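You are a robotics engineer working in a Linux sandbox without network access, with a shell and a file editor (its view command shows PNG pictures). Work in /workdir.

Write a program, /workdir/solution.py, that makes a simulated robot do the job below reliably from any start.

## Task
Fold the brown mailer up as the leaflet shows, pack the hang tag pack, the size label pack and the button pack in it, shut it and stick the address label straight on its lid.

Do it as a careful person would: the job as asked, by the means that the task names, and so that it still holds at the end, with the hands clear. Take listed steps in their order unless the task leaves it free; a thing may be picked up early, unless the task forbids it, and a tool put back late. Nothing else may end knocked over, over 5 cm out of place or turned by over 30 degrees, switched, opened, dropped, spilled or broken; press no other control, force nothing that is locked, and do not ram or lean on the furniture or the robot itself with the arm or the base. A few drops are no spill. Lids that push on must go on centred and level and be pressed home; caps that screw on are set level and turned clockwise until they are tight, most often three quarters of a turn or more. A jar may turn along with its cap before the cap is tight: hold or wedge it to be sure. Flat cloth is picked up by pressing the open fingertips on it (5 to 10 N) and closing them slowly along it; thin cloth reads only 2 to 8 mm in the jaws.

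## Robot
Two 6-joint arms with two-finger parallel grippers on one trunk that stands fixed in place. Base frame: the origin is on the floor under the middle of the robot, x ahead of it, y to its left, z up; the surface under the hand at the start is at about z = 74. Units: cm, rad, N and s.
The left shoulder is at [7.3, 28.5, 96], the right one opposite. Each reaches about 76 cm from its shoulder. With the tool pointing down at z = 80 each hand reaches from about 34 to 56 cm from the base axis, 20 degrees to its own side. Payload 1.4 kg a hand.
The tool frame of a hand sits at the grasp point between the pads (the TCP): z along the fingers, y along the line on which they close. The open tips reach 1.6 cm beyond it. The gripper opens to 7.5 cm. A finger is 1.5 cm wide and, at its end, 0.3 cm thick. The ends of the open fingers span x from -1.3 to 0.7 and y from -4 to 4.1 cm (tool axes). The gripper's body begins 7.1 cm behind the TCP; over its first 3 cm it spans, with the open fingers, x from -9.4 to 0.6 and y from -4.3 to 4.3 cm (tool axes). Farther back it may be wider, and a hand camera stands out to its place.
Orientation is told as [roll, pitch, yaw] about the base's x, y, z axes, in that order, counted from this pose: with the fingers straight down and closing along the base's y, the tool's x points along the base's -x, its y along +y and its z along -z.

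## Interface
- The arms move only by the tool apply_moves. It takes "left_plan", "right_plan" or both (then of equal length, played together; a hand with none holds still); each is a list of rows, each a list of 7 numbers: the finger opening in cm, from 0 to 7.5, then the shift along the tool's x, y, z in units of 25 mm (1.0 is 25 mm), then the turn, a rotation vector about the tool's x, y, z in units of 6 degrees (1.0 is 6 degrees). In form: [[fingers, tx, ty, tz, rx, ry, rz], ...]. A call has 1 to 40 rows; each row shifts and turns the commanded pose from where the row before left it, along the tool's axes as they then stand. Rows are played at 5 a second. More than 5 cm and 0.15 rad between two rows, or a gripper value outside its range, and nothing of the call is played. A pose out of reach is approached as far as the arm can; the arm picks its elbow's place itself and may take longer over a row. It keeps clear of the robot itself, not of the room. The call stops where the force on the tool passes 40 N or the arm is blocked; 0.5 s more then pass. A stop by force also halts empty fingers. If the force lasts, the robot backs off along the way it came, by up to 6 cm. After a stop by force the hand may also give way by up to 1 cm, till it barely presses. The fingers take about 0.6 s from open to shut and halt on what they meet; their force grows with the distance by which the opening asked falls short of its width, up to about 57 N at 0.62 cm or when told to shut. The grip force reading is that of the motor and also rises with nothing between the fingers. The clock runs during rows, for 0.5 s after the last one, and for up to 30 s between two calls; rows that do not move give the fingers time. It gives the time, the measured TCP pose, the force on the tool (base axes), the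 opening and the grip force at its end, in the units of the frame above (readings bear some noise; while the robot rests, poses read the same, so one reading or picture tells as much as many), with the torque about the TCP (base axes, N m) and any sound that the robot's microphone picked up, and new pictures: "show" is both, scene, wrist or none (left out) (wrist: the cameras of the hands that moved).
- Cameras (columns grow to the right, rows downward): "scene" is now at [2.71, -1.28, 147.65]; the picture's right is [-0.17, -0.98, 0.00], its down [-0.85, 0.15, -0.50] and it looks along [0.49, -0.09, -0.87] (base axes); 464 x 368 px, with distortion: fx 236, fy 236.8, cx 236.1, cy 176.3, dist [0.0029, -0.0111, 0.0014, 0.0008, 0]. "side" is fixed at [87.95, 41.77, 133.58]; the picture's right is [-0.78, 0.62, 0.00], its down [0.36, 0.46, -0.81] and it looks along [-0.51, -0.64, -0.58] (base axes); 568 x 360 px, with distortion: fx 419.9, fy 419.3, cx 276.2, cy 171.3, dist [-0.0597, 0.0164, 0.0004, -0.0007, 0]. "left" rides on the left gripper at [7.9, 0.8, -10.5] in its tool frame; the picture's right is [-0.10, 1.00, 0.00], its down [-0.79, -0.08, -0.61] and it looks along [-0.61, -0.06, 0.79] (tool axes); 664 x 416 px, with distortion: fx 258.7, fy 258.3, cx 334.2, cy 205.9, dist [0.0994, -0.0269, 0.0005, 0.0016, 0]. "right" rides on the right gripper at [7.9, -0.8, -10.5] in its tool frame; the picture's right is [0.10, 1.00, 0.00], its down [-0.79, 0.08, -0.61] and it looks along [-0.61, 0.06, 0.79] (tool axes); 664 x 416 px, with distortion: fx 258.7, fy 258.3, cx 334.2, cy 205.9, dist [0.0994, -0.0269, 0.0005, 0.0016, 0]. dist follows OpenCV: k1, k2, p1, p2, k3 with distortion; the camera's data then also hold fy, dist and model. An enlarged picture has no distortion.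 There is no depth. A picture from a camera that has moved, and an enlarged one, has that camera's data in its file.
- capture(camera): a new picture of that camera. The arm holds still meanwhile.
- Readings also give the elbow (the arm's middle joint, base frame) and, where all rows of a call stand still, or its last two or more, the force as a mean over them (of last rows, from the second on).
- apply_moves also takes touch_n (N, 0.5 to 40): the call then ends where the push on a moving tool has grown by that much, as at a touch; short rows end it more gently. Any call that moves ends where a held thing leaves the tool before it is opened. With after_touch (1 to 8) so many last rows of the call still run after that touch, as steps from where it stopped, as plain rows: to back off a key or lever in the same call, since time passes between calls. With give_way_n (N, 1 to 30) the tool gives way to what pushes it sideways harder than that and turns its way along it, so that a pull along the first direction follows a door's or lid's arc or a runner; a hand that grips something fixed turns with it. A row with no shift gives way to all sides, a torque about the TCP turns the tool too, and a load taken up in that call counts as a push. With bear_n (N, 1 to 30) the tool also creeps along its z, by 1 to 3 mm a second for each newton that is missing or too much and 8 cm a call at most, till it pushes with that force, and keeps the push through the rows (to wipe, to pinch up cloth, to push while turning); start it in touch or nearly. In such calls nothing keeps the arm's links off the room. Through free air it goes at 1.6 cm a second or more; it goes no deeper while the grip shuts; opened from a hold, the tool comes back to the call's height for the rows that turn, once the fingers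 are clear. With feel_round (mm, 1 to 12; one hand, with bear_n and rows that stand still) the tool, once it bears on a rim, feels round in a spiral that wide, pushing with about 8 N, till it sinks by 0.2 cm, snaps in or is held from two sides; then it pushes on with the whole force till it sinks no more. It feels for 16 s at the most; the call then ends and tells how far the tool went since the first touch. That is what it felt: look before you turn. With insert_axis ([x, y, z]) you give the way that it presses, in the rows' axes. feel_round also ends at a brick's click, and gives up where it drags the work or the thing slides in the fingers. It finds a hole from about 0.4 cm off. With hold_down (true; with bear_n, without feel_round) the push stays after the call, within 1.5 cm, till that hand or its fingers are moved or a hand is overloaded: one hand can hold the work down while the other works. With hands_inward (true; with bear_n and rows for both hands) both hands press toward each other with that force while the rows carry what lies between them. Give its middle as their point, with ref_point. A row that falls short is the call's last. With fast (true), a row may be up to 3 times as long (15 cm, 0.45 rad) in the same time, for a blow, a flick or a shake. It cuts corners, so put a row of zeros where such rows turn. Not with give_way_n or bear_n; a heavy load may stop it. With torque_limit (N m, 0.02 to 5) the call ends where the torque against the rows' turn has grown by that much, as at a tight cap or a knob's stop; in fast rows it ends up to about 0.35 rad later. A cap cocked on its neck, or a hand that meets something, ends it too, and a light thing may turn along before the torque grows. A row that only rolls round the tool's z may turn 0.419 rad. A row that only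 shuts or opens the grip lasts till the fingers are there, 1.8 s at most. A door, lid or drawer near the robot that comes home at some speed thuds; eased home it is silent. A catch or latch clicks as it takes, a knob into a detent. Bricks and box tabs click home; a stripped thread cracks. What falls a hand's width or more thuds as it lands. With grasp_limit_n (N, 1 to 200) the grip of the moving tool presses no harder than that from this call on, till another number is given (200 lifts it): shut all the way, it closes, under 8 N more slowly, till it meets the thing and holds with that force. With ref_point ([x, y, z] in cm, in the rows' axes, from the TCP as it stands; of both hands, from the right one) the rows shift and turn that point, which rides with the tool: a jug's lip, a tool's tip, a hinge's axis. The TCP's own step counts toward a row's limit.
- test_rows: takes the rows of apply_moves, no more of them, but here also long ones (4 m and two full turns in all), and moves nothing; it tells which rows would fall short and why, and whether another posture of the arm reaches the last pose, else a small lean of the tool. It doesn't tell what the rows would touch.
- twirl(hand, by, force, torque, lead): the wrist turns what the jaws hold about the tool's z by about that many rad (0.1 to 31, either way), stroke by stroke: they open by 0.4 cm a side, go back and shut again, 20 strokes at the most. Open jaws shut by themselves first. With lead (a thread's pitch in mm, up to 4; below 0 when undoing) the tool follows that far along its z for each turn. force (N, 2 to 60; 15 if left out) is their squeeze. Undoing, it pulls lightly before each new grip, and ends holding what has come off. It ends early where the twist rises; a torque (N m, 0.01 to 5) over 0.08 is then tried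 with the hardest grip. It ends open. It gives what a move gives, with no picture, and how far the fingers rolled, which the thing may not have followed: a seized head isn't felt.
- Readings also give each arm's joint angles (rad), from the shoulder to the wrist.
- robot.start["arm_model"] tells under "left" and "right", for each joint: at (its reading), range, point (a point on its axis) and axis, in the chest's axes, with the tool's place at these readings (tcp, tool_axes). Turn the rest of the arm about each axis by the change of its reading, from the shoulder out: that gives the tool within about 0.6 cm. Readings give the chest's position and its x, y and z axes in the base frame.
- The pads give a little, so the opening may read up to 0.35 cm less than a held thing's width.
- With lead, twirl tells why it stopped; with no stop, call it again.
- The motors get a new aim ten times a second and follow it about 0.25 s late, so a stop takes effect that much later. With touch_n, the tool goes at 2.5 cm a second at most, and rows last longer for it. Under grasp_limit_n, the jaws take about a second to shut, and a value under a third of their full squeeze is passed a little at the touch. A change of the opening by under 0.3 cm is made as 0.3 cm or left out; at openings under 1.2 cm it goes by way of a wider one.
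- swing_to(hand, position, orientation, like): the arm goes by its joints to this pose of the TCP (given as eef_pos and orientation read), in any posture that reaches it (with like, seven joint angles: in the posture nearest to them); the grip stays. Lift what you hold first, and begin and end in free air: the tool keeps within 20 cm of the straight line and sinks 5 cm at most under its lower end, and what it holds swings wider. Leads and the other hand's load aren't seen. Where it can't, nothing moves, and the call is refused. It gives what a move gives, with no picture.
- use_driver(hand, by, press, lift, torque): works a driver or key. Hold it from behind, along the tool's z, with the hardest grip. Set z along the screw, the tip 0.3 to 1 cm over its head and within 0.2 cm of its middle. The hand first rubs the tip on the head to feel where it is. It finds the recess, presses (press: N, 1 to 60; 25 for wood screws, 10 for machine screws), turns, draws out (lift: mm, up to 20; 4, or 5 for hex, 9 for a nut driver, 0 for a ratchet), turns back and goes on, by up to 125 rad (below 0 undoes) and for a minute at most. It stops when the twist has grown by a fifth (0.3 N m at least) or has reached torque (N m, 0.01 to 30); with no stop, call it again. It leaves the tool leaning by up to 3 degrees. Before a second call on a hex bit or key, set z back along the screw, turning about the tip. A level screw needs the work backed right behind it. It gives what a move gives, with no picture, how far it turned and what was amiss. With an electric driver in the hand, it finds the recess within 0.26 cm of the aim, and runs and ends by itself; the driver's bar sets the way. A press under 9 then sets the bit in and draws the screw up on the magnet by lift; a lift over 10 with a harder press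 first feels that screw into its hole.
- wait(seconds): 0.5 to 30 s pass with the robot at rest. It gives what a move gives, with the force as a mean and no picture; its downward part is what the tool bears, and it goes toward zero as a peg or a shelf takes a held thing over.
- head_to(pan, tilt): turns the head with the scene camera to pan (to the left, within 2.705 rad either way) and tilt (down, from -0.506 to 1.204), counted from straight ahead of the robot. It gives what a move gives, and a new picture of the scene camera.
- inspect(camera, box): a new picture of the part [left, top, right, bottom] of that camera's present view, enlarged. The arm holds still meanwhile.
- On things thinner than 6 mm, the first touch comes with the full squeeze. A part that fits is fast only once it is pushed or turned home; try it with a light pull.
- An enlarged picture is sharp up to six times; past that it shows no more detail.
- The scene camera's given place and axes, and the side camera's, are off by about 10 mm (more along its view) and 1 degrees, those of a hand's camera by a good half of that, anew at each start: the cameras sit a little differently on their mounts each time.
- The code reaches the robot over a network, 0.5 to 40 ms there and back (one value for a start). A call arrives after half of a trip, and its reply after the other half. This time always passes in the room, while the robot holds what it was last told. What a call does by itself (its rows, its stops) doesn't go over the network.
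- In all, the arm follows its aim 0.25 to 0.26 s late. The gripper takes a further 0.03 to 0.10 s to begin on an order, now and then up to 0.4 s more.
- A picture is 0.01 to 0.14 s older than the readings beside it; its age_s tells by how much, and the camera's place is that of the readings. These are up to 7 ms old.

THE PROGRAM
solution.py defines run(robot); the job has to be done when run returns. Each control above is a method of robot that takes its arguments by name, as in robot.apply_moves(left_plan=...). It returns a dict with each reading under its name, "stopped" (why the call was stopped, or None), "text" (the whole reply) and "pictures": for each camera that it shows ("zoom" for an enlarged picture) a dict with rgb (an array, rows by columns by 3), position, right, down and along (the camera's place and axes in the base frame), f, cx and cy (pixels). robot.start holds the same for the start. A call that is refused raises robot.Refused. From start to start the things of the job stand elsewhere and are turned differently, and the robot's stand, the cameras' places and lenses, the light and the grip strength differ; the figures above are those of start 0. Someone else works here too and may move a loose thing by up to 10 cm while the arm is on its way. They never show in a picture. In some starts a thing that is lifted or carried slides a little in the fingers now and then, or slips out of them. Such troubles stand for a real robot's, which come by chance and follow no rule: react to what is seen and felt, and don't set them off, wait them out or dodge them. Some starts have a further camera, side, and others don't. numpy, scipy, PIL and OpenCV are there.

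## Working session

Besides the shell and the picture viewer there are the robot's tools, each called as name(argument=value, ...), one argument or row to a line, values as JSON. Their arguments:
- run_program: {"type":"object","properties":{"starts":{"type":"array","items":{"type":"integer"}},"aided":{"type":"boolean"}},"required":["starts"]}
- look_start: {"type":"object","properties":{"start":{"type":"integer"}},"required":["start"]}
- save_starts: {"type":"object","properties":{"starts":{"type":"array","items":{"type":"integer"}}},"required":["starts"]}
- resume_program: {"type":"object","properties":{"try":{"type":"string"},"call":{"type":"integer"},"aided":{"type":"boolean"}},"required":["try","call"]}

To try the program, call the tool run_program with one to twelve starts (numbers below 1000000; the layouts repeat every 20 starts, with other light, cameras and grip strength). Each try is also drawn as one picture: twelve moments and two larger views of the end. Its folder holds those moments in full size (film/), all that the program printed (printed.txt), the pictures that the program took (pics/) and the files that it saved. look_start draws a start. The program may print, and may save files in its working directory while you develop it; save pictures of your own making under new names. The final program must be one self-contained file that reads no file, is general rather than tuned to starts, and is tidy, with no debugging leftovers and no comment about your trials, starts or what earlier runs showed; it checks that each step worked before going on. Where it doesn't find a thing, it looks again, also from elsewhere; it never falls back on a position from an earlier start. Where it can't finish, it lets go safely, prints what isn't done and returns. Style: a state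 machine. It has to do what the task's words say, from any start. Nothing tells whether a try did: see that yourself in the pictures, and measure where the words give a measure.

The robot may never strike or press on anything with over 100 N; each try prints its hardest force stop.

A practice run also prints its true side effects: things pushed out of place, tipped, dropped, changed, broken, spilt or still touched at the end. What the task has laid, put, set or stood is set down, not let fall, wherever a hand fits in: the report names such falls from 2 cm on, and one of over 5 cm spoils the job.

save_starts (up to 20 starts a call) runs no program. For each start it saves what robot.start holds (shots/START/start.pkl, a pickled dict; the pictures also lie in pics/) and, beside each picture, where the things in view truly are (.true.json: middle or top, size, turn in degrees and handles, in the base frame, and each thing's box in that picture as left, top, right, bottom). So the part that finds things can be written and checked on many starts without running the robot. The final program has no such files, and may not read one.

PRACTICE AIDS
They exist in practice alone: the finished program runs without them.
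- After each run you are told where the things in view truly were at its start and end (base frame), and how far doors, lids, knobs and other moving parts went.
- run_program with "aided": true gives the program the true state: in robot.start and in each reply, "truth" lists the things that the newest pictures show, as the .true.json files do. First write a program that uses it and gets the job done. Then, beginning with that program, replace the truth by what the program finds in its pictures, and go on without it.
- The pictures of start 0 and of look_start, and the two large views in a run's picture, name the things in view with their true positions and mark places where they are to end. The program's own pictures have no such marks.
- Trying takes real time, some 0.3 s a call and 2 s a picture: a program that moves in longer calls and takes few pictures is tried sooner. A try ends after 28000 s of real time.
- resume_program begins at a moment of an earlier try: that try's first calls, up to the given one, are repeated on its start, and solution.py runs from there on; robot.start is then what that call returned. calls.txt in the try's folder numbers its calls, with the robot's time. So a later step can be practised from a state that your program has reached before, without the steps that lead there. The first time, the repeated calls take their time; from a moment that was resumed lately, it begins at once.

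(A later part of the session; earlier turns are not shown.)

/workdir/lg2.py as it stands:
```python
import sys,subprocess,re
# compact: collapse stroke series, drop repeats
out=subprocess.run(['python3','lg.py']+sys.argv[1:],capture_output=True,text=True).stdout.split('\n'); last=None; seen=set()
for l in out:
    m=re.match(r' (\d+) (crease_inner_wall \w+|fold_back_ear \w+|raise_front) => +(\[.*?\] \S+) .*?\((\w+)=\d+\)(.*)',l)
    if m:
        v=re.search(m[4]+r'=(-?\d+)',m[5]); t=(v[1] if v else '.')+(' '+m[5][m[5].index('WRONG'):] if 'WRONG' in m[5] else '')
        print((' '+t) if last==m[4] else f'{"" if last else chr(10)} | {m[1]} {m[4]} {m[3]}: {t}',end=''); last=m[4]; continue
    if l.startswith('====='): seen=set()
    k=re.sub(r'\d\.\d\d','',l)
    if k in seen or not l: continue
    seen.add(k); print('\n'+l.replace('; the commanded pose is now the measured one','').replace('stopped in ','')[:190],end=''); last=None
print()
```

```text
truly, at the start (base frame, cm): brown mailer middle [41.5, -3.3, 74.1], turned -79.0 degrees; hang tag pack middle [57.6, -28.7, 74.8], turned -165.0 degrees; brown mailer inside top [41.9, -3.2, 74.3], turned -79.0 degrees; size label pack middle [74.4, -24.7, 74.8], turned 171.0 degrees; button pack middle [37.8, -33.5, 74.8], turned 111.0 degrees; address label middle [54.2, 25.5, 81.5], turned -53.0 degrees; yellow t-shirt middle [46.0, 52.3, 76.6], its own corners (two of the hem, then the upper outer ends) [[51.6, 56.8, 76.0], [51.3, 53.6, 74.5], [45.7, 55.1, 74.5], [51.4, 41.9, 74.5]], the middle of its top edge [42.6, 50.7, 74.8], 23% lying open; brown mailer right front ear middle [35.2, -15.8, 74.1], turned to -0.0 degrees (shut 90.0, open 0.0); brown mailer right inner wall middle [45.3, -21.9, 74.1], turned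 to 0.0 degrees (shut 90.0, open 0.0); brown mailer right wall top middle [44.6, -18.5, 74.1], turned to 0.0 degrees (shut 90.0, open 0.0); brown mailer right outer wall middle [43.9, -15.1, 74.1], turned to -0.0 degrees (shut 90.0, open 0.0); brown mailer front wall middle [33.0, -5.0, 74.1], turned to 0.0 degrees (shut 90.0, open 0.0); brown mailer left inner wall middle [37.8, 15.2, 74.1], turned to 0.0 degrees (shut 90.0, open 0.0); shirt tray middle [57.0, 51.5, 76.0], turned -90.0 degrees; label feeder middle [57.6, 28.1, 77.7], turned -53.0 degrees; brown mailer right back ear middle [52.2, -12.4, 74.1], turned to 0.0 degrees (shut 90.0, open 0.0)
truly, at the end (base frame, cm): brown mailer middle [41.3, -6.0, 74.1], turned -94.0 degrees; hang tag pack middle [41.7, -6.1, 75.1], turned -93.0 degrees; brown mailer inside top [41.7, -6.0, 74.3], turned -94.0 degrees; size label pack middle [42.0, -6.2, 76.8], turned -93.0 degrees; button pack middle [41.8, -6.0, 78.5], turned -93.0 degrees; address label middle [41.7, -8.4, 80.4], turned -93.0 degrees; brown mailer right wall top middle [40.7, -14.5, 80.5], turned to 77.4 degrees (shut 90.0, open 0.0); brown mailer right front ear middle [37.6, -14.3, 77.2], turned to 89.5 degrees (shut 90.0, open 0.0); brown mailer right outer wall middle [40.7, -14.9, 77.3], turned to 89.7 degrees (shut 90.0, open 0.0); brown mailer left wall top middle [41.8, 2.5, 80.5], turned to 79.8 degrees (shut 90.0, open 0.0); brown mailer right lid wing middle [40.9, -13.6, 77.9], turned to 92.9 degrees (shut 90.0, open 0.0); brown mailer right inner wall middle [40.8, -14.1, 77.5], turned to 101.8 degrees (shut 90.0, open 0.0); brown mailer left front ear middle [38.6, 2.7, 77.2], turned to 89.5 degrees (shut 90.0, open 0.0); brown mailer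 right back ear middle [43.8, -14.7, 77.1], turned to 89.5 degrees (shut 90.0, open 0.0); brown mailer left outer wall middle [41.8, 2.8, 77.3], turned to 89.6 degrees (shut 90.0, open 0.0); brown mailer left lid wing middle [41.8, 1.6, 77.9], turned to 91.3 degrees (shut 90.0, open 0.0)
truly, parts that move: brown mailer right front ear turns from 90 (shut) to 0 (open) degrees: -0 at the start, -24 to 101.6 on the way, 89.5 at the end; brown mailer right inner wall turns from 90 (shut) to 0 (open) degrees: 0 at the start, 0 to 122.4 on the way, 101.8 at the end; brown mailer right wall top turns from 90 (shut) to 0 (open) degrees: 0 at the start, -1 to 80.4 on the way, 77.4 at the end; brown mailer right outer wall turns from 90 (shut) to 0 (open) degrees: -0 at the start, -0.2 to 90.5 on the way, 89.7 at the end; brown mailer front wall turns from 90 (shut) to 0 (open) degrees: 0 at the start, 0 to 145.4 on the way, 89.3 at the end; brown mailer left inner wall turns from 90 (shut) to 0 (open) degrees: 0 at the start, -0.2 to 126.1 on the way, 99.3 at the end; brown mailer right back ear turns from 90 (shut) to 0 (open) degrees: 0 at the start, 0 to 162.3 on the way, 89.5 at the end; brown mailer left wall top turns from 90 (shut) to 0 (open) degrees: 0 at the start, -1.3 to 81.1 on the way, 79.8 at the end

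start 155: the program ran to its end; ended at 1175 s after 797 calls; force stops 0; side effects: none; picture: runs/128_start155/film.png
truly, at the start (base frame, cm): brown mailer middle [31.3, -1.1, 74.1], turned -94.0 degrees; hang tag pack middle [40.5, -29.0, 74.8], turned -95.0 degrees; brown mailer inside top [31.7, -1.2, 74.3], turned -94.0 degrees; size label pack middle [49.7, -23.5, 74.8], turned 9.0 degrees; button pack middle [56.5, -35.0, 74.8], turned 73.0 degrees; address label middle [52.9, 27.6, 81.5], turned -66.0 degrees; brown mailer left outer wall middle [32.2, 10.8, 74.1], turned to -0.0 degrees (shut 90.0, open 0.0); brown mailer left wall top middle [32.5, 14.3, 74.1], turned to 0.0 degrees (shut 90.0, open 0.0); brown mailer left back ear middle [40.8, 9.2, 74.1], turned to 0.0 degrees (shut 90.0, open 0.0); brown mailer left front ear middle [23.5, 10.5, 74.1], turned to -0.0 degrees (shut 90.0, open 0.0); brown mailer left inner wall middle [32.7, 17.7, 74.1], turned to 0.0 degrees (shut 90.0, open 0.0); brown mailer back wall middle [40.1, -1.8, 74.1], turned to -0.0 degrees (shut 90.0, open 0.0); brown mailer front wall middle [22.6, -0.5, 74.1], turned to 0.0 degrees (shut 90.0, open 0.0); brown mailer left lid wing middle [49.5, 7.6, 74.1], turned to 0.0 degrees (shut 90.0, open 0.0); brown mailer right wall top middle [30.2, -16.6, 74.1], turned to 0.0 degrees (shut 90.0, open 0.0); brown mailer right inner wall middle [29.9, -20.0, 74.1], turned to 0.0 degrees (shut 90.0, open 0.0)
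truly, at the end (base frame, cm): brown mailer middle [42.3, -3.4, 74.1], turned -86.0 degrees; hang tag pack middle [42.7, -3.2, 75.1], turned 93.0 degrees; brown mailer inside top [42.7, -3.4, 74.3], turned -86.0 degrees; size label pack middle [42.9, -3.4, 76.8], turned 93.0 degrees; button pack middle [42.6, -3.2, 78.5], turned -87.0 degrees; address label middle [43.3, -5.9, 80.4], turned -86.0 degrees; brown mailer left wall top middle [41.7, 5.1, 80.5], turned to 78.8 degrees (shut 90.0, open 0.0); brown mailer right wall top middle [42.9, -11.9, 80.5], turned to 76.1 degrees (shut 90.0, open 0.0); brown mailer left front ear middle [38.6, 4.9, 77.2], turned to 89.5 degrees (shut 90.0, open 0.0); brown mailer right front ear middle [39.7, -12.1, 77.2], turned to 89.5 degrees (shut 90.0, open 0.0); brown mailer left outer wall middle [41.7, 5.4, 77.3], turned to 89.7 degrees (shut 90.0, open 0.0); brown mailer left inner wall middle [41.8, 4.7, 77.5], turned to 100.5 degrees (shut 90.0, open 0.0); brown mailer left lid wing middle [41.9, 4.1, 77.9], turned to 95.1 degrees (shut 90.0, open 0.0); brown mailer right outer wall middle [42.9, -12.2, 77.3], turned to 89.7 degrees (shut 90.0, open 0.0); brown mailer right inner wall middle [42.8, -11.5, 77.5], turned to 103.0 degrees (shut 90.0, open 0.0); brown mailer right lid wing middle [42.9, -10.9, 77.9], turned to 95.0 degrees (shut 90.0, open 0.0)
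truly, parts that move: brown mailer left outer wall turns from 90 (shut) to 0 (open) degrees: -0 at the start, -0.2 to 90.4 on the way, 89.7 at the end; brown mailer left wall top turns from 90 (shut) to 0 (open) degrees: 0 at the start, -0.4 to 81.8 on the way, 78.8 at the end; brown mailer left back ear turns from 90 (shut) to 0 (open) degrees: 0 at the start, 0 to 162.7 on the way, 89.5 at the end; brown mailer left front ear turns from 90 (shut) to 0 (open) degrees: -0 at the start, -20.5 to 90.1 on the way, 89.5 at the end; brown mailer left inner wall turns from 90 (shut) to 0 (open) degrees: 0 at the start, -0.1 to 127.3 on the way, 100.5 at the end; brown mailer back wall turns from 90 (shut) to 0 (open) degrees: -0 at the start, -0.1 to 91.2 on the way, 91 at the end; brown mailer front wall turns from 90 (shut) to 0 (open) degrees: 0 at the start, 0 to 144.1 on the way, 89.4 at the end; brown mailer left lid wing turns from 90 (shut) to 0 (open) degrees: 0 at the start, -0.4 to 172 on the way, 95.1 at the end

start 157: the program ran to its end; ended at 1206 s after 814 calls; force stops 0; side effects: none; picture: runs/128_start157/film.png
truly, at the start (base frame, cm): brown mailer middle [25.3, 1.1, 74.1], turned -89.0 degrees; hang tag pack middle [59.2, -18.5, 74.8], turned -172.0 degrees; brown mailer inside top [25.7, 1.1, 74.3], turned -89.0 degrees; size label pack middle [46.0, -37.0, 74.8], turned 10.0 degrees; button pack middle [42.9, -21.6, 74.8], turned 34.0 degrees; address label middle [49.9, 25.8, 81.5], turned -75.0 degrees; brown mailer left outer wall middle [25.1, 13.1, 74.1], turned to -0.0 degrees (shut 90.0, open 0.0); brown mailer left back ear middle [33.8, 12.3, 74.1], turned to 0.0 degrees (shut 90.0, open 0.0); brown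 mailer left wall top middle [25.0, 16.6, 74.1], turned to 0.0 degrees (shut 90.0, open 0.0); brown mailer back wall middle [34.2, 1.3, 74.1], turned to -0.0 degrees (shut 90.0, open 0.0); brown mailer right inner wall middle [25.8, -17.8, 74.1], turned to 0.0 degrees (shut 90.0, open 0.0); brown mailer left front ear middle [16.4, 11.9, 74.1], turned to -0.0 degrees (shut 90.0, open 0.0); brown mailer front wall middle [16.6, 0.9, 74.1], turned to -0.0 degrees (shut 90.0, open 0.0); brown mailer left inner wall middle [24.9, 20.0, 74.1], turned to 0.0 degrees (shut 90.0, open 0.0); brown mailer right wall top middle [25.7, -14.4, 74.1], turned to 0.0 degrees (shut 90.0, open 0.0); brown mailer right back ear middle [34.3, -9.7, 74.1], turned to 0.0 degrees (shut 90.0, open 0.0)
truly, at the end (base frame, cm): brown mailer middle [43.3, -6.2, 74.1], turned -93.0 degrees; hang tag pack middle [44.1, -6.0, 75.1], turned -92.0 degrees; brown mailer inside top [43.7, -6.2, 74.3], turned -93.0 degrees; size label pack middle [43.9, -6.2, 76.8], turned 88.0 degrees; button pack middle [44.0, -6.2, 78.5], turned 88.0 degrees; address label middle [44.1, -8.7, 80.4], turned -93.0 degrees; brown mailer right wall top middle [42.9, -14.7, 80.5], turned to 80.2 degrees (shut 90.0, open 0.0); brown mailer left wall top middle [43.7, 2.3, 80.5], turned to 77.9 degrees (shut 90.0, open 0.0); brown mailer right front ear middle [39.7, -14.5, 77.2], turned to 89.5 degrees (shut 90.0, open 0.0); brown mailer left front ear middle [40.5, 2.5, 77.2], turned to 89.5 degrees (shut 90.0, open 0.0); brown mailer right outer wall middle [42.8, -15.0, 77.3], turned to 89.6 degrees (shut 90.0, open 0.0); brown mailer right inner wall middle [42.9, -14.3, 77.5], turned to 99.0 degrees (shut 90.0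, open 0.0); brown mailer right lid wing middle [43.0, -13.6, 77.9], turned to 95.5 degrees (shut 90.0, open 0.0); brown mailer left outer wall middle [43.7, 2.7, 77.3], turned to 89.7 degrees (shut 90.0, open 0.0); brown mailer left inner wall middle [43.7, 2.0, 77.5], turned to 101.3 degrees (shut 90.0, open 0.0); brown mailer left lid wing middle [43.8, 1.4, 77.9], turned to 94.2 degrees (shut 90.0, open 0.0)
truly, parts that move: brown mailer left outer wall turns from 90 (shut) to 0 (open) degrees: -0 at the start, -0.1 to 90.4 on the way, 89.7 at the end; brown mailer left back ear turns from 90 (shut) to 0 (open) degrees: 0 at the start, 0 to 163.4 on the way, 89.5 at the end; brown mailer left wall top turns from 90 (shut) to 0 (open) degrees: 0 at the start, -0.9 to 79.5 on the way, 77.9 at the end; brown mailer back wall turns from 90 (shut) to 0 (open) degrees: -0 at the start, -0.1 to 91.2 on the way, 91.1 at the end; brown mailer right inner wall turns from 90 (shut) to 0 (open) degrees: 0 at the start, 0 to 122.4 on the way, 99 at the end; brown mailer left front ear turns from 90 (shut) to 0 (open) degrees: -0 at the start, -27 to 90.1 on the way, 89.5 at the end; brown mailer front wall turns from 90 (shut) to 0 (open) degrees: -0 at the start, -0 to 146.4 on the way, 89.3 at the end; brown mailer left inner wall turns from 90 (shut) to 0 (open) degrees: 0 at the start, -0.2 to 126.4 on the way, 101.3 at the end

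start 158: the program ran to its end; ended at 1432 s after 1314 calls; force stops 2, the hardest at 43 N; side effects: parcel right inner is still touched; picture: runs/128_start158/film.png
truly, at the start (base frame, cm): brown mailer middle [33.7, 3.9, 74.1], turned -97.0 degrees; hang tag pack middle [46.3, -34.6, 74.8], turned 18.0 degrees; brown mailer inside top [34.1, 3.8, 74.3], turned -97.0 degrees; size label pack middle [53.3, -19.7, 74.8], turned -31.0 degrees; button pack middle [35.5, -38.2, 74.8], turned -109.0 degrees; address label middle [50.9, 26.5, 81.5], turned -91.0 degrees; brown mailer front wall middle [25.0, 4.9, 74.1], turned to 0.0 degrees (shut 90.0, open 0.0); brown mailer left front ear middle [26.4, 15.8, 74.1], turned to -0.0 degrees (shut 90.0, open 0.0); brown mailer right front ear middle [23.7, -6.0, 74.1], turned to -0.0 degrees (shut 90.0, open 0.0); brown mailer left outer wall middle [35.1, 15.8, 74.1], turned to -0.0 degrees (shut 90.0, open 0.0); brown mailer right inner wall middle [31.3, -14.9, 74.1], turned to 0.0 degrees (shut 90.0, open 0.0); brown mailer right outer wall middle [32.2, -8.0, 74.1], turned to -0.0 degrees (shut 90.0, open 0.0); brown mailer back wall middle [42.4, 2.8, 74.1], turned to -0.0 degrees (shut 90.0, open 0.0); brown mailer right wall top middle [31.7, -11.5, 74.1], turned to 0.0 degrees (shut 90.0, open 0.0); brown mailer left wall top middle [35.6, 19.2, 74.1], turned to 0.0 degrees (shut 90.0, open 0.0); brown mailer left back ear middle [43.6, 13.7, 74.1], turned to 0.0 degrees (shut 90.0, open 0.0)
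truly, at the end (base frame, cm): brown mailer middle [39.4, -5.1, 74.1], turned -90.0 degrees; hang tag pack middle [46.3, -34.6, 74.8], turned 18.0 degrees; brown mailer inside top [39.8, -5.1, 74.3], turned -90.0 degrees; size label pack middle [28.0, -35.1, 74.8], turned 8.0 degrees; button pack middle [35.5, -38.2, 74.8], turned -109.0 degrees; address label middle [50.9, 26.5, 81.5], turned -91.0 degrees; brown mailer right front ear middle [35.7, -13.9, 77.5], turned to 83.7 degrees (shut 90.0, open 0.0); brown mailer right inner wall middle [39.4, -20.0, 79.6], turned to 77.4 degrees (shut 90.0, open 0.0); brown mailer right outer wall middle [39.4, -16.9, 75.2], turned to 19.6 degrees (shut 90.0, open 0.0); brown mailer right back ear middle [45.4, -13.8, 78.1], turned to 85.7 degrees (shut 90.0, open 0.0); brown mailer right wall top middle [39.4, -20.2, 76.4], turned to 1.8 degrees (shut 90.0, open 0.0); brown mailer front wall middle [33.2, -5.1, 77.2], turned to 80.1 degrees (shut 90.0, open 0.0); brown mailer back wall middle [47.3, -5.1, 76.4], turned to 45.6 degrees (shut 90.0, open 0.0); brown mailer right lid wing middle [53.3, -15.1, 82.6], turned to -1.0 degrees (shut 90.0, open 0.0); brown mailer lid middle [53.3, -5.1, 82.6], turned to -0.0 degrees (shut 90.0, open 0.0); brown mailer left front ear middle [35.7, 3.7, 77.5], turned to 83.5 degrees (shut 90.0, open 0.0)
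truly, parts that move: brown mailer front wall turns from 90 (shut) to 0 (open) degrees: 0 at the start, 0 to 144.9 on the way, 80.1 at the end; brown mailer left front ear turns from 90 (shut) to 0 (open) degrees: -0 at the start, -22.7 to 89 on the way, 83.5 at the end; brown mailer right front ear turns from 90 (shut) to 0 (open) degrees: -0 at the start, -22.7 to 144.5 on the way, 83.7 at the end; brown mailer left outer wall turns from 90 (shut) to 0 (open) degrees: -0 at the start, -0.2 to 88.1 on the way, 38.4 at the end; brown mailer right inner wall turns from 90 (shut) to 0 (open) degrees: 0 at the start, -0.2 to 142.8 on the way, 77.4 at the end; brown mailer right outer wall turns from 90 (shut) to 0 (open) degrees: -0 at the start, -0.1 to 91 on the way, 19.6 at the end; brown mailer back wall turns from 90 (shut) to 0 (open) degrees: -0 at the start, -0.1 to 86.5 on the way, 45.6 at the end; brown mailer right wall top turns from 90 (shut) to 0 (open) degrees: 0 at the start, -17.1 to 68.2 on the way, 1.8 at the end
```

```bash
cd /workdir
python3 lg2.py 128_start143 | tail -32; python3 lg2.py 128_start158 | cut -c1-200 | head -90
```

```text
 463 roll_wall left
 STOP 466 row 5 (left hand): the force on the tool passed its limit at 40 N (the readings are from after the stop)
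 466 recover =>  [38.6 -3.5] -4 (base=0 lid=-2 tuck=-1 lfe=82) lfe=84 0.75
 475 roll_wall left
 STOP 478 row 6 (left hand): the force on the tool passed its limit at 40 N (the readings are from after the stop)
PRINT While locking the side walls: row 6 (left hand): the force on the tool passed its limit at 40 N (the readings are from after the stop)
 478 recover =>  [38.7 -3.6] -4 (base=0 lid=-2 tuck=-1 lfe=83) lfe=84 0.76
 487 roll_wall left
 STOP 492 row 8 (left hand): the held thing left the tool
 STOP 494 row 4 (left hand): the held thing left the tool
 SOUND 500 heard: click, click
 seat left True calls 5 8/7 8/7 8/8 20/19 26/26
 =>  [38.9 -3.5] -4 (lo=90 lt=85 li=95) lfe=90 lbe=90 lo=90 lt=87 li=93 0.80
 =>  [38.9 -3.5] -4 
 526 pack hang tag pack 175.80265648172707 10 0 526 take_pack hang tag pack 175.80265648172707 10 =>  [38.9 -3.6] -4 
 555 pack size label pack 138.59807891176354 0 1 555 take_pack size label pack 138.59807891176354 0 =>  [38.9 -3.7] -4 
 582 pack button pack 239.1531000593486 -12 2 582 take_pack button pack 239.1531000593486 -12 =>  [38.9 -3.7] -4 
 603 crease_wings =>  [39.6 -3.9] -4 (lid=0 lw=62 rw=62) lw=61 rw=61
 623 flatten_wings =>  [41. -3.6] -11 (lid=-0 lw=90 rw=90) lid=2 lw=63 rw=91
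 641 flatten_wings =>  [41.7 -5.3] -9 (lid=2 lw=90 rw=90) lid=2 li=98 lw=92 rw=97
 659 crease_tuck =>  [41.7 -5.4] -8 (lid=2 tuck=33) lid=-5 tuck=35 0.91 WRONG tuck=43/35
 677 shut_lid =>  [41.7 -5.5] -8 (lid=91 tuck=88) lid=92 tuck=84 li=93
PRINT While sticking the label on: the label is not in view
 724 recover =>  [41.8 -5.4] -8 (base=0 lid=92 tuck=84 lw=90) lid=91 tuck=84 lw=91
 =>  [41.7 -5.4] -8 li=98
 758 recover =>  [41.8 -5.4] -8 (base=0 lid=92 tuck=84 lw=87) lid=91 tuck=84 li=93 lw=91
 792 recover =>  [41.8 -5.4] -8 (base=0 lid=91 tuck=84 lw=87) lid=91 tuck=84 li=93 lw=91 0.95 WRONG rw=120/97
 =>  [41.7 -5.5] -8 li=98 0.95 WRONG rw=120/97
 826 recover =>  [41.8 -5.4] -8 (base=0 lid=92 tuck=84 lw=86) lid=91 tuck=84 li=93 lw=91 0.95 WRONG rw=120/97 lw=69/91
PRINT Gave up sticking the label on. Not done: sticking the label on; pressing the label down
label in box frame [-3.16 27.53 2.7 ] 104.0 65
END LABEL 842 1202.3

===== 128_start158
gauge (([33.7, 3.9, 74. ]), ([33.89, 4.37, 74. ]), (-0.16675997970477852)) bounds 19.5 -43.5 67.5 (21, 71, -45)
cal right 0.98 [-0.6 0.5 -0.5 -1.4 -0.9 -0.1]
cal left 0.99 [-0.5 0.8 -0.9 0.5 -1.7 0.3]
 90 shift_pack size label pack 90 take_pack size label pack 131.46395676840146 0 109 slide_blank =>  [35.9 -3.2] -0 
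 | 125 ri [35.9 -3. ] -0: 25 39 | 151 li [35.9 -3. ] 0: 22 32 | 177 rbe [35.9 -3.3] 1: 16 39 72 82
 227 fold_back_ear left
 STOP 232 row 11 (right hand): the arm was blocked (hand on something outside)
PRINT While folding the back ears: row 11 (right hand): the arm was blocked (hand on something outside)
 232 recover =>  [35.7 -5.2] 0 (base=0 front=-2 back=-1 lid=0) front=-2 lbe=29
 | 251 rbe [35.6 -5.4] 0: 86 | 265 lbe [35.7 -5.1] 0: 45 76 84
 302 slide_blank =>  [38.1 -3. ] 1 
 | 318 front [38.3 -3. ] 1: 12 26 39 64
 369 set_front =>  [38.6 -3.2] 2 (front=84) front=80 lfe=-7 rfe=-7
 387 fold_front_ear right =>  [38.6 -3.2] 2 (rfe=86) rfe=84
 407 fold_front_ear left =>  [38.7 -3.1] 2 (lfe=86) lfe=84
 426 crease_outer_wall right =>  [38.7 -3.3] 2 (ro=42 ri=39) ro=43 ri=34
 446 crease_outer_wall left =>  [38.7 -3.2] 1 (lo=42 li=32) lo=41 li=33
 466 hold_back_up =>  [39.8 -3.6] -3 (back=86) back=86 rfe=86 rbe=84 rw=2 0.79
 487 roll_wall right
 STOP 500 row 3 (right hand): the force on the tool passed its limit at 42 N (the readings are from after the stop)
 seat right None calls 7 8/8 8/7 8/6 20/15 26/22 32/29
PRINT While locking the side walls: row 3 (right hand): the force on the tool passed its limit at 42 N (the readings are from after the stop)
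 500 recover =>  [38.6 -3.3] -11 (base=0 front=77 back=87 lid=-2) front=80 back=86 lbe=88 rfe=74 rbe=86 ro=53 rt=20 ri=81 0.71 WRONG li=61/33 rbe=99/86
 509 shift_hold left =>  [38.5 -3.3] -10 lbe=95 0.71 WRONG li=62/33 rbe=99/86
 513 shift_hold left =>  [38.4 -3.4] -10 tuck=-2 lbe=101 0.71 WRONG li=62/33 rbe=99/86
 517 shift_hold left =>  [38.5 -3.4] -10 lbe=107 0.73 WRONG li=63/33 rbe=100/86
 521 shift_hold left =>  [38.7 -3.4] -9 lbe=113 0.73 WRONG li=63/33 rbe=99/86
 525 shift_hold left =>  [39.1 -3.4] -8 lid=-6 lbe=117 rfe=72 0.68 WRONG li=62/33 rbe=97/86
 529 shift_hold left =>  [39.2 -3.4] -7 lbe=121 0.67 WRONG li=62/33 rbe=96/86
 533 roll_wall right
 STOP 538 row 7 (right hand): the held thing left the tool
 SHORT 538 play<move right hand row 7 (row 7: the arm would meet the other arm; short by 0.1 cm and 0.07 rad) of 7
 SHORT 539 play<move right hand row 1 (row 1: the arm would meet the other arm; short by 0.6 cm and 0.07 rad) of 1
 SHORT 540 play<move right hand row 1 (row 1: the arm would meet the other arm; short by 1.6 cm and 0.087 rad) of 4
 SHORT 541 play<move right hand row 1 (row 1: the arm would meet the other arm; short by 1.6 cm and 0.087 rad) of 4
 SHORT 542 play<move right hand row 1 (row 1: the arm would meet the other arm; short by 3.0 cm and 0.122 rad) of 3
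 SHORT 543 play<move right hand row 1 (row 1: the arm would meet the other arm; short by 2.9 cm and 0.122 rad) of 2
 SHORT 544 play<move right hand row 1 (row 1: the arm would meet the other arm; short by 1.1 cm and 0.07 rad) of 5
 SHORT 545 play<move right hand row 1 (row 1: the arm would meet the other arm; short by 2.2 cm and 0.122 rad) of 4
 SHORT 546 play<move right hand row 1 (row 1: the arm would meet the other arm; short by 1.7 cm and 0.087 rad) of 4
 SHORT 547 play<move right hand row 1 (row 1: the arm would meet the other arm; short by 1.7 cm and 0.087 rad) of 3
 SHORT 548 play<move right hand row 1 (row 1: the arm would meet the other arm; short by 1.7 cm and 0.087 rad) of 2
 SHORT 549 play<move right hand row 1 (row 1: the arm would meet the other arm; short by 1.6 cm and 0.122 rad) of 4
 SHORT 550 play<move right hand row 1 (row 1: the arm would meet the other arm; short by 1.6 cm and 0.122 rad) of 4
 SHORT 551 play<move right hand row 1 (row 1: the arm would meet the other arm; short by 1.6 cm and 0.122 rad) of 3
 SHORT 552 play<move right hand row 1 (row 1: the arm would meet the other arm; short by 1.7 cm and 0.122 rad) of 2
 SHORT 553 play<move right hand row 1 (row 1: the arm would meet the other arm; short by 1.0 cm and 0.105 rad) of 5
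 SHORT 554 play<move right hand row 1 (row 1: the arm would meet the other arm; short by 1.2 cm and 0.105 rad) of 5
 SHORT 555 play<move right hand row 1 (row 1: the arm would meet the other arm; short by 1.2 cm and 0.105 rad) of 5
 SHORT 556 play<move right hand row 1 (row 1: the arm would meet the other arm; short by 1.2 cm and 0.087 rad) of 4
 SHORT 557 play<move right hand row 1 (row 1: the arm would meet the other arm; short by 1.7 cm and 0.14 rad) of 2
 SHORT 558 play<move right hand row 1 (row 1: the arm would meet the other arm; short by 2.5 cm and 0.122 rad) of 5
 SHORT 559 play<move right hand row 1 (row 1: the arm would meet the other arm; short by 2.5 cm and 0.122 rad) of 5
 SHORT 560 play<move right hand row 1 (row 1: the arm would meet the other arm; short by 2.5 cm and 0.122 rad) of 5
 SHORT 561 play<move right hand row 1 (row 1: the arm would meet the other arm; short by 2.6 cm and 0.122 rad) of 4
 SHORT 562 play<move right hand row 1 (row 1: the arm would meet the other arm; short by 2.5 cm and 0.122 rad) of 3
 SHORT 563 play<move right hand row 1 (row 1: the arm would meet the other arm; short by 2.3 cm and 0.105 rad) of 6
 SHORT 564 play<move right hand row 1 (row 1: the arm would meet the other arm; short by 2.4 cm and 0.105 rad) of 6
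 SHORT 565 play<move right hand row 1 (row 1: the arm would meet the other arm; short by 2.5 cm and 0.105 rad) of 6
 SHORT 566 play<move right hand row 1 (row 1: the arm would meet the other arm; short by 3.2 cm and 0.14 rad) of 5
 SHORT 567 play<move right hand row 1 (row 1: the arm would meet the other arm; short by 3.3 cm and 0.14 rad) of 4
 SHORT 568 play<move right hand row 1 (row 1: the arm would meet the other arm; short by 3.2 cm and 0.14 rad) of 3
 SHORT 569 play<move right hand row 1 (row 1: the arm would meet the other arm; short by 2.3 cm and 0.105 rad) of 7
 SHORT 570 play<move right hand row 1 (row 1: the arm would meet the other arm; short by 2.2 cm and 0.087 rad) of 7
 SHORT 571 play<move right hand row 1 (row 1: the arm would meet the other arm; short by 3.5 cm and 0.14 rad) of 6
 SHORT 572 play<move right hand row 1 (row 1: the arm would meet the other arm; short by 3.1 cm and 0.122 rad) of 6
 SHORT 573 play<move right hand row 1 (row 1: the arm would meet the other arm; short by 2.9 cm and 0.122 rad) of 6
 SHORT 574 play<move right hand row 1 (row 1: the arm would meet the other arm; short by 3.0 cm and 0.122 rad) of 5
 SHORT 575 play<move right hand row 1 (row 1: the arm would meet the other arm; short by 2.9 cm and 0.122 rad) of 4
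 SHORT 576 play<move right hand row 1 (row 1: the arm would meet the other arm; short by 2.2 cm and 0.087 rad) of 8
 STOP 578 row 3 (right hand): the force on the tool passed its limit at 43 N (the readings are from after the stop) (forearm on the other arm)
 seat right None calls 35 8/1 8/1 8/1 20/1 26/1 32/1 38/27
PRINT While locking the side walls: row 3 (right hand): the force on the tool passed its limit at 43 N (the readings are from after the stop) (forearm on the other arm)
 578 recover
 SHORT 582 play<swing<travel<free_hands right hand row 1 (row 1: the arm would meet the other arm; short by 1.2 cm and 0.105 rad) of 10
PRINT While freeing the right hand: the right hand was held back on its way
 SHORT 584 play<move left hand row 1 (row 1: the arm would meet the other arm; short by 1.4 cm and 0.035 rad) of 3
 SHORT 585 play<move left hand row 1 (row 1: the arm would meet the other arm; short by 2.8 cm and 0.07 rad) of 2
 SHORT 586 play<move left hand row 1 (row 1: the arm would meet the other arm; short by 4.3 cm and 0.105 rad) of 1
 SHORT 587 play<swing<travel<look right hand row 1 (row 1: the arm would meet the other arm; short by 1.9 cm and 0.14 rad) of 10
PRINT While looking again: the right hand was held back on its way
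 =>  [39.5 -3.4] -6 TILT 1 (base=0 front=80 back=83 lid=-3) front=80 back=84 lid=-6 rfe=98 rt=23 ri=83 0.69 WRONG lw=93/-0 rbe=102/86
 597 roll_wall right
 SHORT 602 play<move right hand row 7 (row 7: the arm would meet the other arm; short by 0.1 cm and 0.07 rad) of 7
 SHORT 603 play<move right hand row 1 (row 1: the arm would meet the other arm; short by 1.3 cm and 0.07 rad) of 4
 SHORT 604 play<move right hand row 1 (row 1: the arm would meet the other arm; short by 1.3 cm and 0.07 rad) of 4
 SHORT 605 play<move right hand row 1 (row 1: the arm would meet the other arm; short by 2.7 cm and 0.105 rad) of 3
 SHORT 606 play<move right hand row 1 (row 1: the arm would meet the other arm; short by 2.7 cm and 0.105 rad) of 2Traceback (most recent call last):
  File "/workdir/lg2.py", line 12, in <module>
    seen.add(k); print('\n'+l.replace('; the commanded pose is now the measured one','').replace('stopped in ','')[:190],end=''); last=None
                 ~~~~~^^^^^^^^^^^^^^^^^^^^^^^^^^^^^^^^^^^^^^^^^^^^^^^^^^^^^^^^^^^^^^^^^^^^^^^^^^^^^^^^^^^^^^^^^^^^^^^^^^^^^^^^^^
BrokenPipeError: [Errno 32] Broken pipe
```

```bash
cd /workdir && for s in 143 144 145 146 148 149 150 152 154 155 157; do echo "== $s"; grep -hE "STOP|SHORT|PRINT|seat|hang |label in|cal " runs/128_start$s/log.txt | grep -v "held thing left" | grep -v "packs\|_pack\| pack " | sed 's/(the readings are from after the stop)//; s/the force on the tool passed its limit/force/; s/array//g' | grep -v "PRINT While.*force" | cut -c1-170; done
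```

```text
== 143
cal right 0.97 [ 0.3  0.9 -0.5 -3.2  0.  -1.6]
cal left 0.98 [-0.5  0.4 -0.8  1.8  0.  -0.8]
   STOP 213 stopped in row 11 (right hand): the arm was blocked (hand on something outside); the commanded pose is now the measured one
PRINT While folding the back ears: stopped in row 11 (right hand): the arm was blocked (hand on something outside); the commanded pose is now the measured one
   seat right True calls 8 8/7 8/5 8/6 20/20 26/25 30/31 29/30 29/29
   STOP 454 stopped in row 5 (left hand): force at 40 N ; the commanded pose is now the measured one
   STOP 466 stopped in row 5 (left hand): force at 40 N ; the commanded pose is now the measured one
   STOP 478 stopped in row 6 (left hand): force at 40 N ; the commanded pose is now the measured one
   seat left True calls 5 8/7 8/7 8/8 20/19 26/26
PRINT While sticking the label on: the label is not in view
PRINT While sticking the label on: the label is not in view
PRINT While sticking the label on: the label is not in view
PRINT While sticking the label on: the label is not in view
PRINT Gave up sticking the label on. Not done: sticking the label on; pressing the label down
label in box frame [-3.16 27.53  2.7 ] 104.0 65
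== 144
cal right 0.99 [ 0.3  0.7 -0.5 -2.  -0.  -0.8]
cal left 0.95 [-0.4  0.7 -0.4  0.8  1.1 -2.3]
   STOP 261 stopped in row 11 (right hand): the arm was blocked (hand on something outside); the commanded pose is now the measured one
PRINT While folding the back ears: stopped in row 11 (right hand): the arm was blocked (hand on something outside); the commanded pose is now the measured one
   seat right True calls 25 8/7 8/6 8/3 20/19 26/25 29/29 30/32 28/30 28/27 30/31 30/30 29/32 28/30 27/29 4/11 4/7 4/8 20/21 25/24 27/26
   seat left True calls 6 8/8 8/8 8/7 20/18 26/25
   hang [ 0.19 -0.42] true (([ 3.43, -0.03,  0.  ]), np.float64(0.3862610002042288))
PRINT The label lies 0.5 cm from its place, turned by 0 degrees; the lid is at 90 degrees.
label in box frame [ 0.72 -2.27  6.4 ] 0.0 2
== 145
cal right 0.97 [ 0.4  0.9 -0.6  0.9  1.7  3.2]
cal left 0.97 [-0.   0.7 -0.2 -0.8  0.8 -0. ]
   seat right True calls 13 8/10 8/8 8/6 20/16 26/26 29/32 28/32 26/31 26/29 26/30 26/27 28/30
   seat left True calls 5 8/8 8/8 8/8 20/19 26/27
   STOP 748 stopped in row 4 (right hand): force at 40 N ; the commanded pose is now the measured one
   hang [ 0.01 -0.16] true (([ 3.19, -0.22, -0.09]), np.float64(-0.35001654431252405))
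PRINT The label lies 0.3 cm from its place, turned by -0 degrees; the lid is at 89 degrees.
label in box frame [ 0.5  -2.27  6.4 ] 0.0 2
== 146
cal right 0.97 [ 0.2  0.6 -0.6  1.3 -2.7 -1. ]
cal left 0.98 [-0.6  1.  -0.5 -0.4  1.6 -4.6]
   STOP 278 stopped in row 11 (right hand): the arm was blocked (hand on something outside); the commanded pose is now the measured one
PRINT While folding the back ears: stopped in row 11 (right hand): the arm was blocked (hand on something outside); the commanded pose is now the measured one
   seat right True calls 12 8/6 8/6 8/6 20/18 26/25 29/29 30/30 30/32 28/29 29/29 30/30
   seat left True calls 5 8/11 8/9 8/8 20/18
   hang [ 0.35 -0.15] true (([ 3.42, -0.05, -0.1 ]), np.float64(0.3180846471944676))
PRINT The label lies 0.4 cm from its place, turned by 0 degrees; the lid is at 89 degrees.
label in box frame [ 0.65 -2.16  6.4 ] 0.0 2
== 148
cal right 0.98 [-0.6  0.7 -1.1 -2.8 -1.   0. ]
cal left 0.99 [ 0.6  0.7 -0.7  1.5  1.6 -1.3]
   STOP 242 stopped in row 11 (right hand): the arm was blocked (hand on something outside); the commanded pose is now the measured one
PRINT While folding the back ears: stopped in row 11 (right hand): the arm was blocked (hand on something outside); the commanded pose is now the measured one
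   seat right True calls 20 8/10 8/6 8/2 20/14 26/25 29/35 26/26 28/29 29/29 29/29 30/32 29/32 28/29 28/30 4/8 4/6 4/7 20/22 24/26
   seat left True calls 5 8/7 8/6 8/8 20/19
   hang [-0.13 -0.55] true (([ 3.65, -0.18,  0.05]), np.float64(-0.1760910662618187))
PRINT The label lies 0.8 cm from its place, turned by 0 degrees; the lid is at 90 degrees.
label in box frame [ 0.92 -2.35  6.4 ] 0.0 2
== 149
cal right 0.98 [ 0.1  1.1 -1.3 -4.  -1.1  0.6]
cal left 0.99 [-0.1  0.3 -1.1  6.   1.3 -0.1]
   STOP 251 stopped in row 11 (right hand): the arm was blocked (hand on something outside); the commanded pose is now the measured one
PRINT While folding the back ears: stopped in row 11 (right hand): the arm was blocked (hand on something outside); the commanded pose is now the measured one
   STOP 275 stopped in row 17 (right hand): the arm was blocked (hand on something outside); the commanded pose is now the measured one
PRINT While folding the back ears: stopped in row 17 (right hand): the arm was blocked (hand on something outside); the commanded pose is now the measured one
   STOP 354 stopped in row 6 (right hand): force at 40 N ; the commanded pose is now the measured one
   STOP 396 stopped in row 4 (left hand): force at 40 N ; the commanded pose is now the measured one
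   seat right True calls 8 8/6 8/6 8/6 20/19 26/26 29/27 31/29 32/30
   seat left True calls 4 8/11 8/9 8/10 20/20
   hang [-0.29 -0.77] true (([ 3.28, -0.47, -0.12]), np.float64(-0.12059753802657269))
PRINT The label lies 0.4 cm from its place, turned by 0 degrees; the lid is at 90 degrees.
label in box frame [ 0.55 -2.05  6.4 ] 0.0 2
== 150
cal right 0.99 [-0.6  0.7 -0.6  2.5 -1.8  0.7]
cal left 0.99 [-0.2  0.9 -0.5 -3.2 -0.4  1.2]
   STOP 289 stopped in row 11 (right hand): the arm was blocked (hand on something outside); the commanded pose is now the measured one
PRINT While folding the back ears: stopped in row 11 (right hand): the arm was blocked (hand on something outside); the commanded pose is now the measured one
   seat right True calls 21 8/9 8/7 8/7 20/17 26/26 29/29 29/33 27/33 25/30 25/29 25/30 25/29 26/31 25/33 4/15 4/9 4/8 20/24 23/27 23/28
   seat left True calls 4 8/7 8/6 8/7 20/21
   hang [ 0.16 -0.24] true (([3.13, 0.11, 0.02]), np.float64(-0.268216043981198))
   STOP 796 stopped in row 5 (left hand): the arm was blocked (arm near the other arm); the commanded pose is now the measured one
PRINT While sticking the label on: stopped in row 5 (left hand): the arm was blocked (arm near the other arm); the commanded pose is now the measured one
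   SHORT 797 play<swing<travel<free_hands left hand row 2 (row 2: the arm would meet the other arm; short by 1.3 cm and 0.0 rad) of 11
   SHORT 798 play<swing<travel<free_hands left hand row 1 (row 1: the arm would meet the other arm; short by 3.6 cm and 0.122 rad) of 8
PRINT While freeing the left hand: the left hand was held back on its way
PRINT The label lies 0.2 cm from its place, turned by 0 degrees; the lid is at 85 degrees.
PRINT The label lies 0.2 cm from its place, turned by -0 degrees; the lid is at 89 degrees.
label in box frame [ 0.55 -2.17  6.4 ] 0.0 3
== 152
cal right 0.99 [ 1.8  0.7 -0.9 -1.3  1.7  4.6]
cal left 0.97 [-2.1  0.6 -0.3  0.3 -2.2 -0.6]
   STOP 279 stopped in row 11 (right hand): the arm was blocked (hand on something outside); the commanded pose is now the measured one
PRINT While folding the back ears: stopped in row 11 (right hand): the arm was blocked (hand on something outside); the commanded pose is now the measured one
   seat right True calls 21 8/7 8/6 8/4 20/17 26/25 29/29 30/33 28/30 28/25 31/30 31/30 31/33 29/30 29/31 4/11 4/7 4/7 20/23 24/24
   seat left True calls 5 8/6 8/7 8/7 20/19
   hang [ 0.09 -0.34] true (([ 3.61, -0.16,  0.07]), np.float64(0.060408333575708184))
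PRINT The label lies 0.6 cm from its place, turned by 0 degrees; the lid is at 90 degrees.
label in box frame [ 0.86 -2.42  6.4 ] 0.0 2
== 154
cal right 0.99 [-0.1  0.4 -0.3 -1.3 -0.8  0.3]
cal left 0.99 [-0.8  0.6 -0.7 -0.3 -1.1 -3.8]
   STOP 229 stopped in row 11 (right hand): the arm was blocked (hand on something outside); the commanded pose is now the measured one
PRINT While folding the back ears: stopped in row 11 (right hand): the arm was blocked (hand on something outside); the commanded pose is now the measured one
   seat right True calls 11 8/11 8/6 8/6 20/21 26/26 29/31 28/31 27/31 26/30
   seat left True calls 5 8/8 8/8 8/8 20/20 26/26
   STOP 685 stopped in row 4 (left hand): the arm was blocked (arm near the other arm); the commanded pose is now the measured one
PRINT While shutting the lid: stopped in row 4 (left hand): the arm was blocked (arm near the other arm); the commanded pose is now the measured one
   STOP 706 stopped in row 4 (left hand): the arm was blocked (arm near the other arm); the commanded pose is now the measured one
PRINT While shutting the lid: stopped in row 4 (left hand): the arm was blocked (arm near the other arm); the commanded pose is now the measured one
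   hang [-0.07  0.01] true (([ 3.34, -0.29,  0.02]), np.float64(0.09364982891187879))
PRINT The label lies 0.4 cm from its place, turned by 0 degrees; the lid is at 89 degrees.
label in box frame [ 0.57 -2.37  6.4 ] 1.0 2
== 155
cal right 0.98 [-0.1  0.3 -0.4  0.3  1.6  2.4]
cal left 1.00 [-0.3  0.6 -0.  -4.1 -2.   0.4]
   STOP 232 stopped in row 11 (right hand): the arm was blocked (hand on something outside); the commanded pose is now the measured one
PRINT While folding the back ears: stopped in row 11 (right hand): the arm was blocked (hand on something outside); the commanded pose is now the measured one
   seat right True calls 20 8/10 8/8 8/6 20/13 26/25 29/29 30/33 28/32 26/29 27/31 26/30 27/32 25/29 26/30 4/14 4/9 4/11 20/22 24/27
   seat left True calls 5 8/5 8/7 8/9 20/20
   STOP 744 stopped in row 10 (left hand): the arm was blocked (arm near the other arm); the commanded pose is now the measured one
PRINT While shutting the lid: stopped in row 10 (left hand): the arm was blocked (arm near the other arm); the commanded pose is now the measured one
   SHORT 745 play<swing<travel<free_hands left hand row 1 (row 1: the arm would meet the other arm; short by 1.8 cm and 0.087 rad) of 3
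   SHORT 746 play<swing<travel<free_hands left hand row 1 (row 1: the arm would meet the other arm; short by 4.0 cm and 0.087 rad) of 1
PRINT While freeing the left hand: the left hand was held back on its way
   SHORT 750 play<move right hand row 1 (row 1: the arm would meet the other arm; short by 2.1 cm and 0.0 rad) of 3
   SHORT 751 play<move right hand row 1 (row 1: the arm would meet the other arm; short by 4.0 cm and 0.0 rad) of 2
   SHORT 752 play<move right hand row 1 (row 1: the arm would meet the other arm; short by 3.0 cm and 0.0 rad) of 2
   hang [ 0.26 -0.53] true (([ 3.62, -0.17,  0.1 ]), np.float64(0.22276619815718846))
PRINT The label lies 0.8 cm from its place, turned by 0 degrees; the lid is at 88 degrees.
label in box frame [ 0.82 -2.56  6.4 ] 0.0 2
== 157
cal right 0.95 [ 0.8  0.2 -0.8  1.1 -1.3 -1.3]
cal left 0.97 [-1.3  0.5  0.2  1.6  0.9  4.3]
   STOP 292 stopped in row 11 (right hand): the arm was blocked (hand on something outside); the commanded pose is now the measured one
PRINT While folding the back ears: stopped in row 11 (right hand): the arm was blocked (hand on something outside); the commanded pose is now the measured one
   seat right True calls 10 8/9 8/8 8/6 20/21 26/26 29/27 31/33
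   seat left True calls 4 8/8 8/9 8/9 20/19
   hang [-0.03  0.12] true (([ 3.67, -0.33,  0.05]), np.float64(0.5712532136819846))
PRINT The label lies 0.8 cm from its place, turned by 0 degrees; the lid is at 84 degrees.
PRINT The label lies 0.9 cm from its place, turned by 0 degrees; the lid is at 88 degrees.
label in box frame [ 0.93 -2.45  6.4 ] 0.0 2
```

```bash
cd /workdir && grep -n "label" runs/128_start143/log.txt | cut -c1-200 | head -20; ls runs/128_start143/film runs/128_start143/pics | tail -70 | tr '\n' ' '; sed -n 1,14p <(python3 lg2.py 128_start143); cat off.py
```

```text
4:   label (array([42.91, 25.73, 81.6 ]), np.float64(-6.918182075195649)) (array([42.88, 25.76, 81.5 ]), np.float64(-6.88387460654306))
87:- 555 pack size label pack 138.59807891176354 0 1
88:- 555 take_pack size label pack 138.59807891176354 0
104:PRINT While sticking the label on: the label is not in view
109:PRINT While sticking the label on: the label is not in view
114:PRINT While sticking the label on: the label is not in view
119:PRINT While sticking the label on: the label is not in view
123:PRINT Gave up sticking the label on. Not done: sticking the label on; pressing the label down
124:label in box frame [-3.16 27.53  2.7 ] 104.0 65
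788_zoom.json 788_zoom.png 791_left.json 791_left.png 794_left.json 794_left.png 799_scene.json 799_scene.png 800_zoom.json 800_zoom.png 801_left.json 801_left.png 802_right.json 802_right.png 811_scene.json 811_scene.png 812_zoom.json 812_zoom.png 813_left.json 813_left.png 814_right.json 814_right.png 819_scene.json 819_scene.png 820_zoom.json 820_zoom.png 821_zoom.json 821_zoom.png 822_zoom.json 822_zoom.png 825_left.json 825_left.png 828_left.json 828_left.png 833_scene.json 833_scene.png 834_zoom.json 834_zoom.png 835_left.json 835_left.png 836_right.json 836_right.png 845_scene.json 845_scene.png 846_zoom.json 846_zoom.png 847_left.json 847_left.png 848_right.json 848_right.png 853_scene.json 853_scene.png 854_zoom.json 854_zoom.png 855_zoom.json 855_zoom.png 856_zoom.json 856_zoom.png 859_left.json 859_left.png 862_left.json 862_left.png 867_scene.json 867_scene.png 868_zoom.json 868_zoom.png 869_left.json 869_left.png 870_right.json 870_right.png 
===== 128_start143
gauge (([ 34.1, -11.2, 74. ]), ([ 33.25, -10.06, 74. ]), (0.11612539345694017)) bounds 18.0 -48.0 64.0 (17, 68, -48)
cal right 0.97 [ 0.3 0.9 -0.5 -3.2 0. -1.6]
cal left 0.98 [-0.5 0.4 -0.8 1.8 0. -0.8]
 90 slide_blank =>  [34.1 -3.5] 1 front=-2 rbe=-2
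 | 106 ri [34.1 -3.2] 1: 25 41 | 132 li [34. -3.2] 1: 25 36 | 158 rbe [34. -3.4] 1: 18 40 74 84
 208 fold_back_ear left
 STOP 213 row 11 (right hand): the arm was blocked (hand on something outside)
PRINT While folding the back ears: row 11 (right hand): the arm was blocked (hand on something outside)
 213 recover =>  [34. -3.6] 1 (base=0 front=-2 back=-1 lid=1) front=-2 lbe=31
 | 232 lbe [34. -3.7] 1: 65 82 | 258 front [34.2 -3.6] 0: 12 28 74
 297 set_front =>  [34.5 -3.6] 1 (front=84) front=82 lfe=-7 rfe=-7
 315 fold_front_ear right =>  [34.5 -3.7] 1 (rfe=86) rfe=84
import pickle,glob,sys,time,json
for f in ('p1_core','p2_see','p2b_track','p3_bench','p4_fold','p5_job'): exec(compile(open(f'/workdir/{f}.py').read(),f+'.py','exec'))
np.set_printoptions(precision=2,suppress=True,linewidth=200)
def start(n): return pickle.load(open(f'/workdir/shots/{n}/start.pkl','rb'))
def unview(d):
    v=View(dict(rgb=cv2.imdecode(d['png'],1),position=d['p'],right=d['R'][:,0],down=d['R'][:,1],along=d['R'][:,2],f=d['focal'][0],fy=d['focal'][1],cx=d['middle'][0],cy=d['middle'][1],dist=d['lens']),d['white']); return v
def load(f):
    d=pickle.load(open(f,'rb')); d['views']=[unview(v) for v in d['views']]; d['file']=f; return d
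def gauged(g,p,yaw):
    t0,c0,dy=g; return c0+yawed(dy)@(vec(*p)-t0),wrap(yaw+90+dy)
def montage(ims,cols,W,out='/workdir/v/m.png',aspect=.66):
    L=[]
    for i in ims:
        H=int(W*aspect); k=min(W/i.shape[1],H/i.shape[0]); i=cv2.resize(i,None,fx=k,fy=k,interpolation=cv2.INTER_AREA if k<1 else cv2.INTER_CUBIC)
        o=np.zeros((H,W,3),np.uint8); o[:i.shape[0],:i.shape[1]]=i[:H,:W]; L.append(o)
    L+=[L[0]*0]*(-len(L)%cols); cv2.imwrite(out,np.vstack([np.hstack(L[r:r+cols]) for r in range(0,len(L),cols)])[...,::-1])
import zlib,base64
def ckpt(run,call=None):
    L=[l.split() for l in open(sorted(glob.glob(f'/workdir/runs/{run}*'))[-1]+'/ck.txt')]
    l=[x for x in L if call is None or int(x[0])<=call][-1]; return pickle.loads(zlib.decompress(base64.b64decode(l[2])))
class FakeRobot:
    class Refused(Exception): pass
    def reply(s):
        H=s.job.hands; r=dict(H.last); r.update(text='click click',stopped=None)
        for h in SIDE:
            p,R=H.arm[h].chain(H.want[h])[:2]
            r[h+'_eef_pos']=p; r[h+'_orientation']=Rotation.from_matrix(R@down(180).T).as_euler('xyz'); r[h+'_joint angles']=np.insert(H.want[h],2,0); r[h+'_grip_width']=H.opening[h]
        return r
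    def apply_moves(s,**k): return s.reply()
    def swing_to(s,**k): return s.reply()
def job_at(run,call=None,cls=None):
    d=ckpt(run,call); s=object.__new__(cls or Job); s.__dict__.update(d['job']); s.robot=FakeRobot(); s.robot.job=s; s.state=State[s.state]; s.n=d['n']
    s.held={h:(n,Stop(*x)) for h,(n,x) in s.held.items()}; s.holding={h:Stop(*x) for h,x in s.holding.items()}
    s.hands=object.__new__(Hands); s.hands.__dict__.update(d['hands']); s.hands.robot=s.robot; s.hands.arm={}
    for h in SIDE: a=s.hands.arm[h]=object.__new__(Arm); a.__dict__.update(d['arm'][h])
    return s
```

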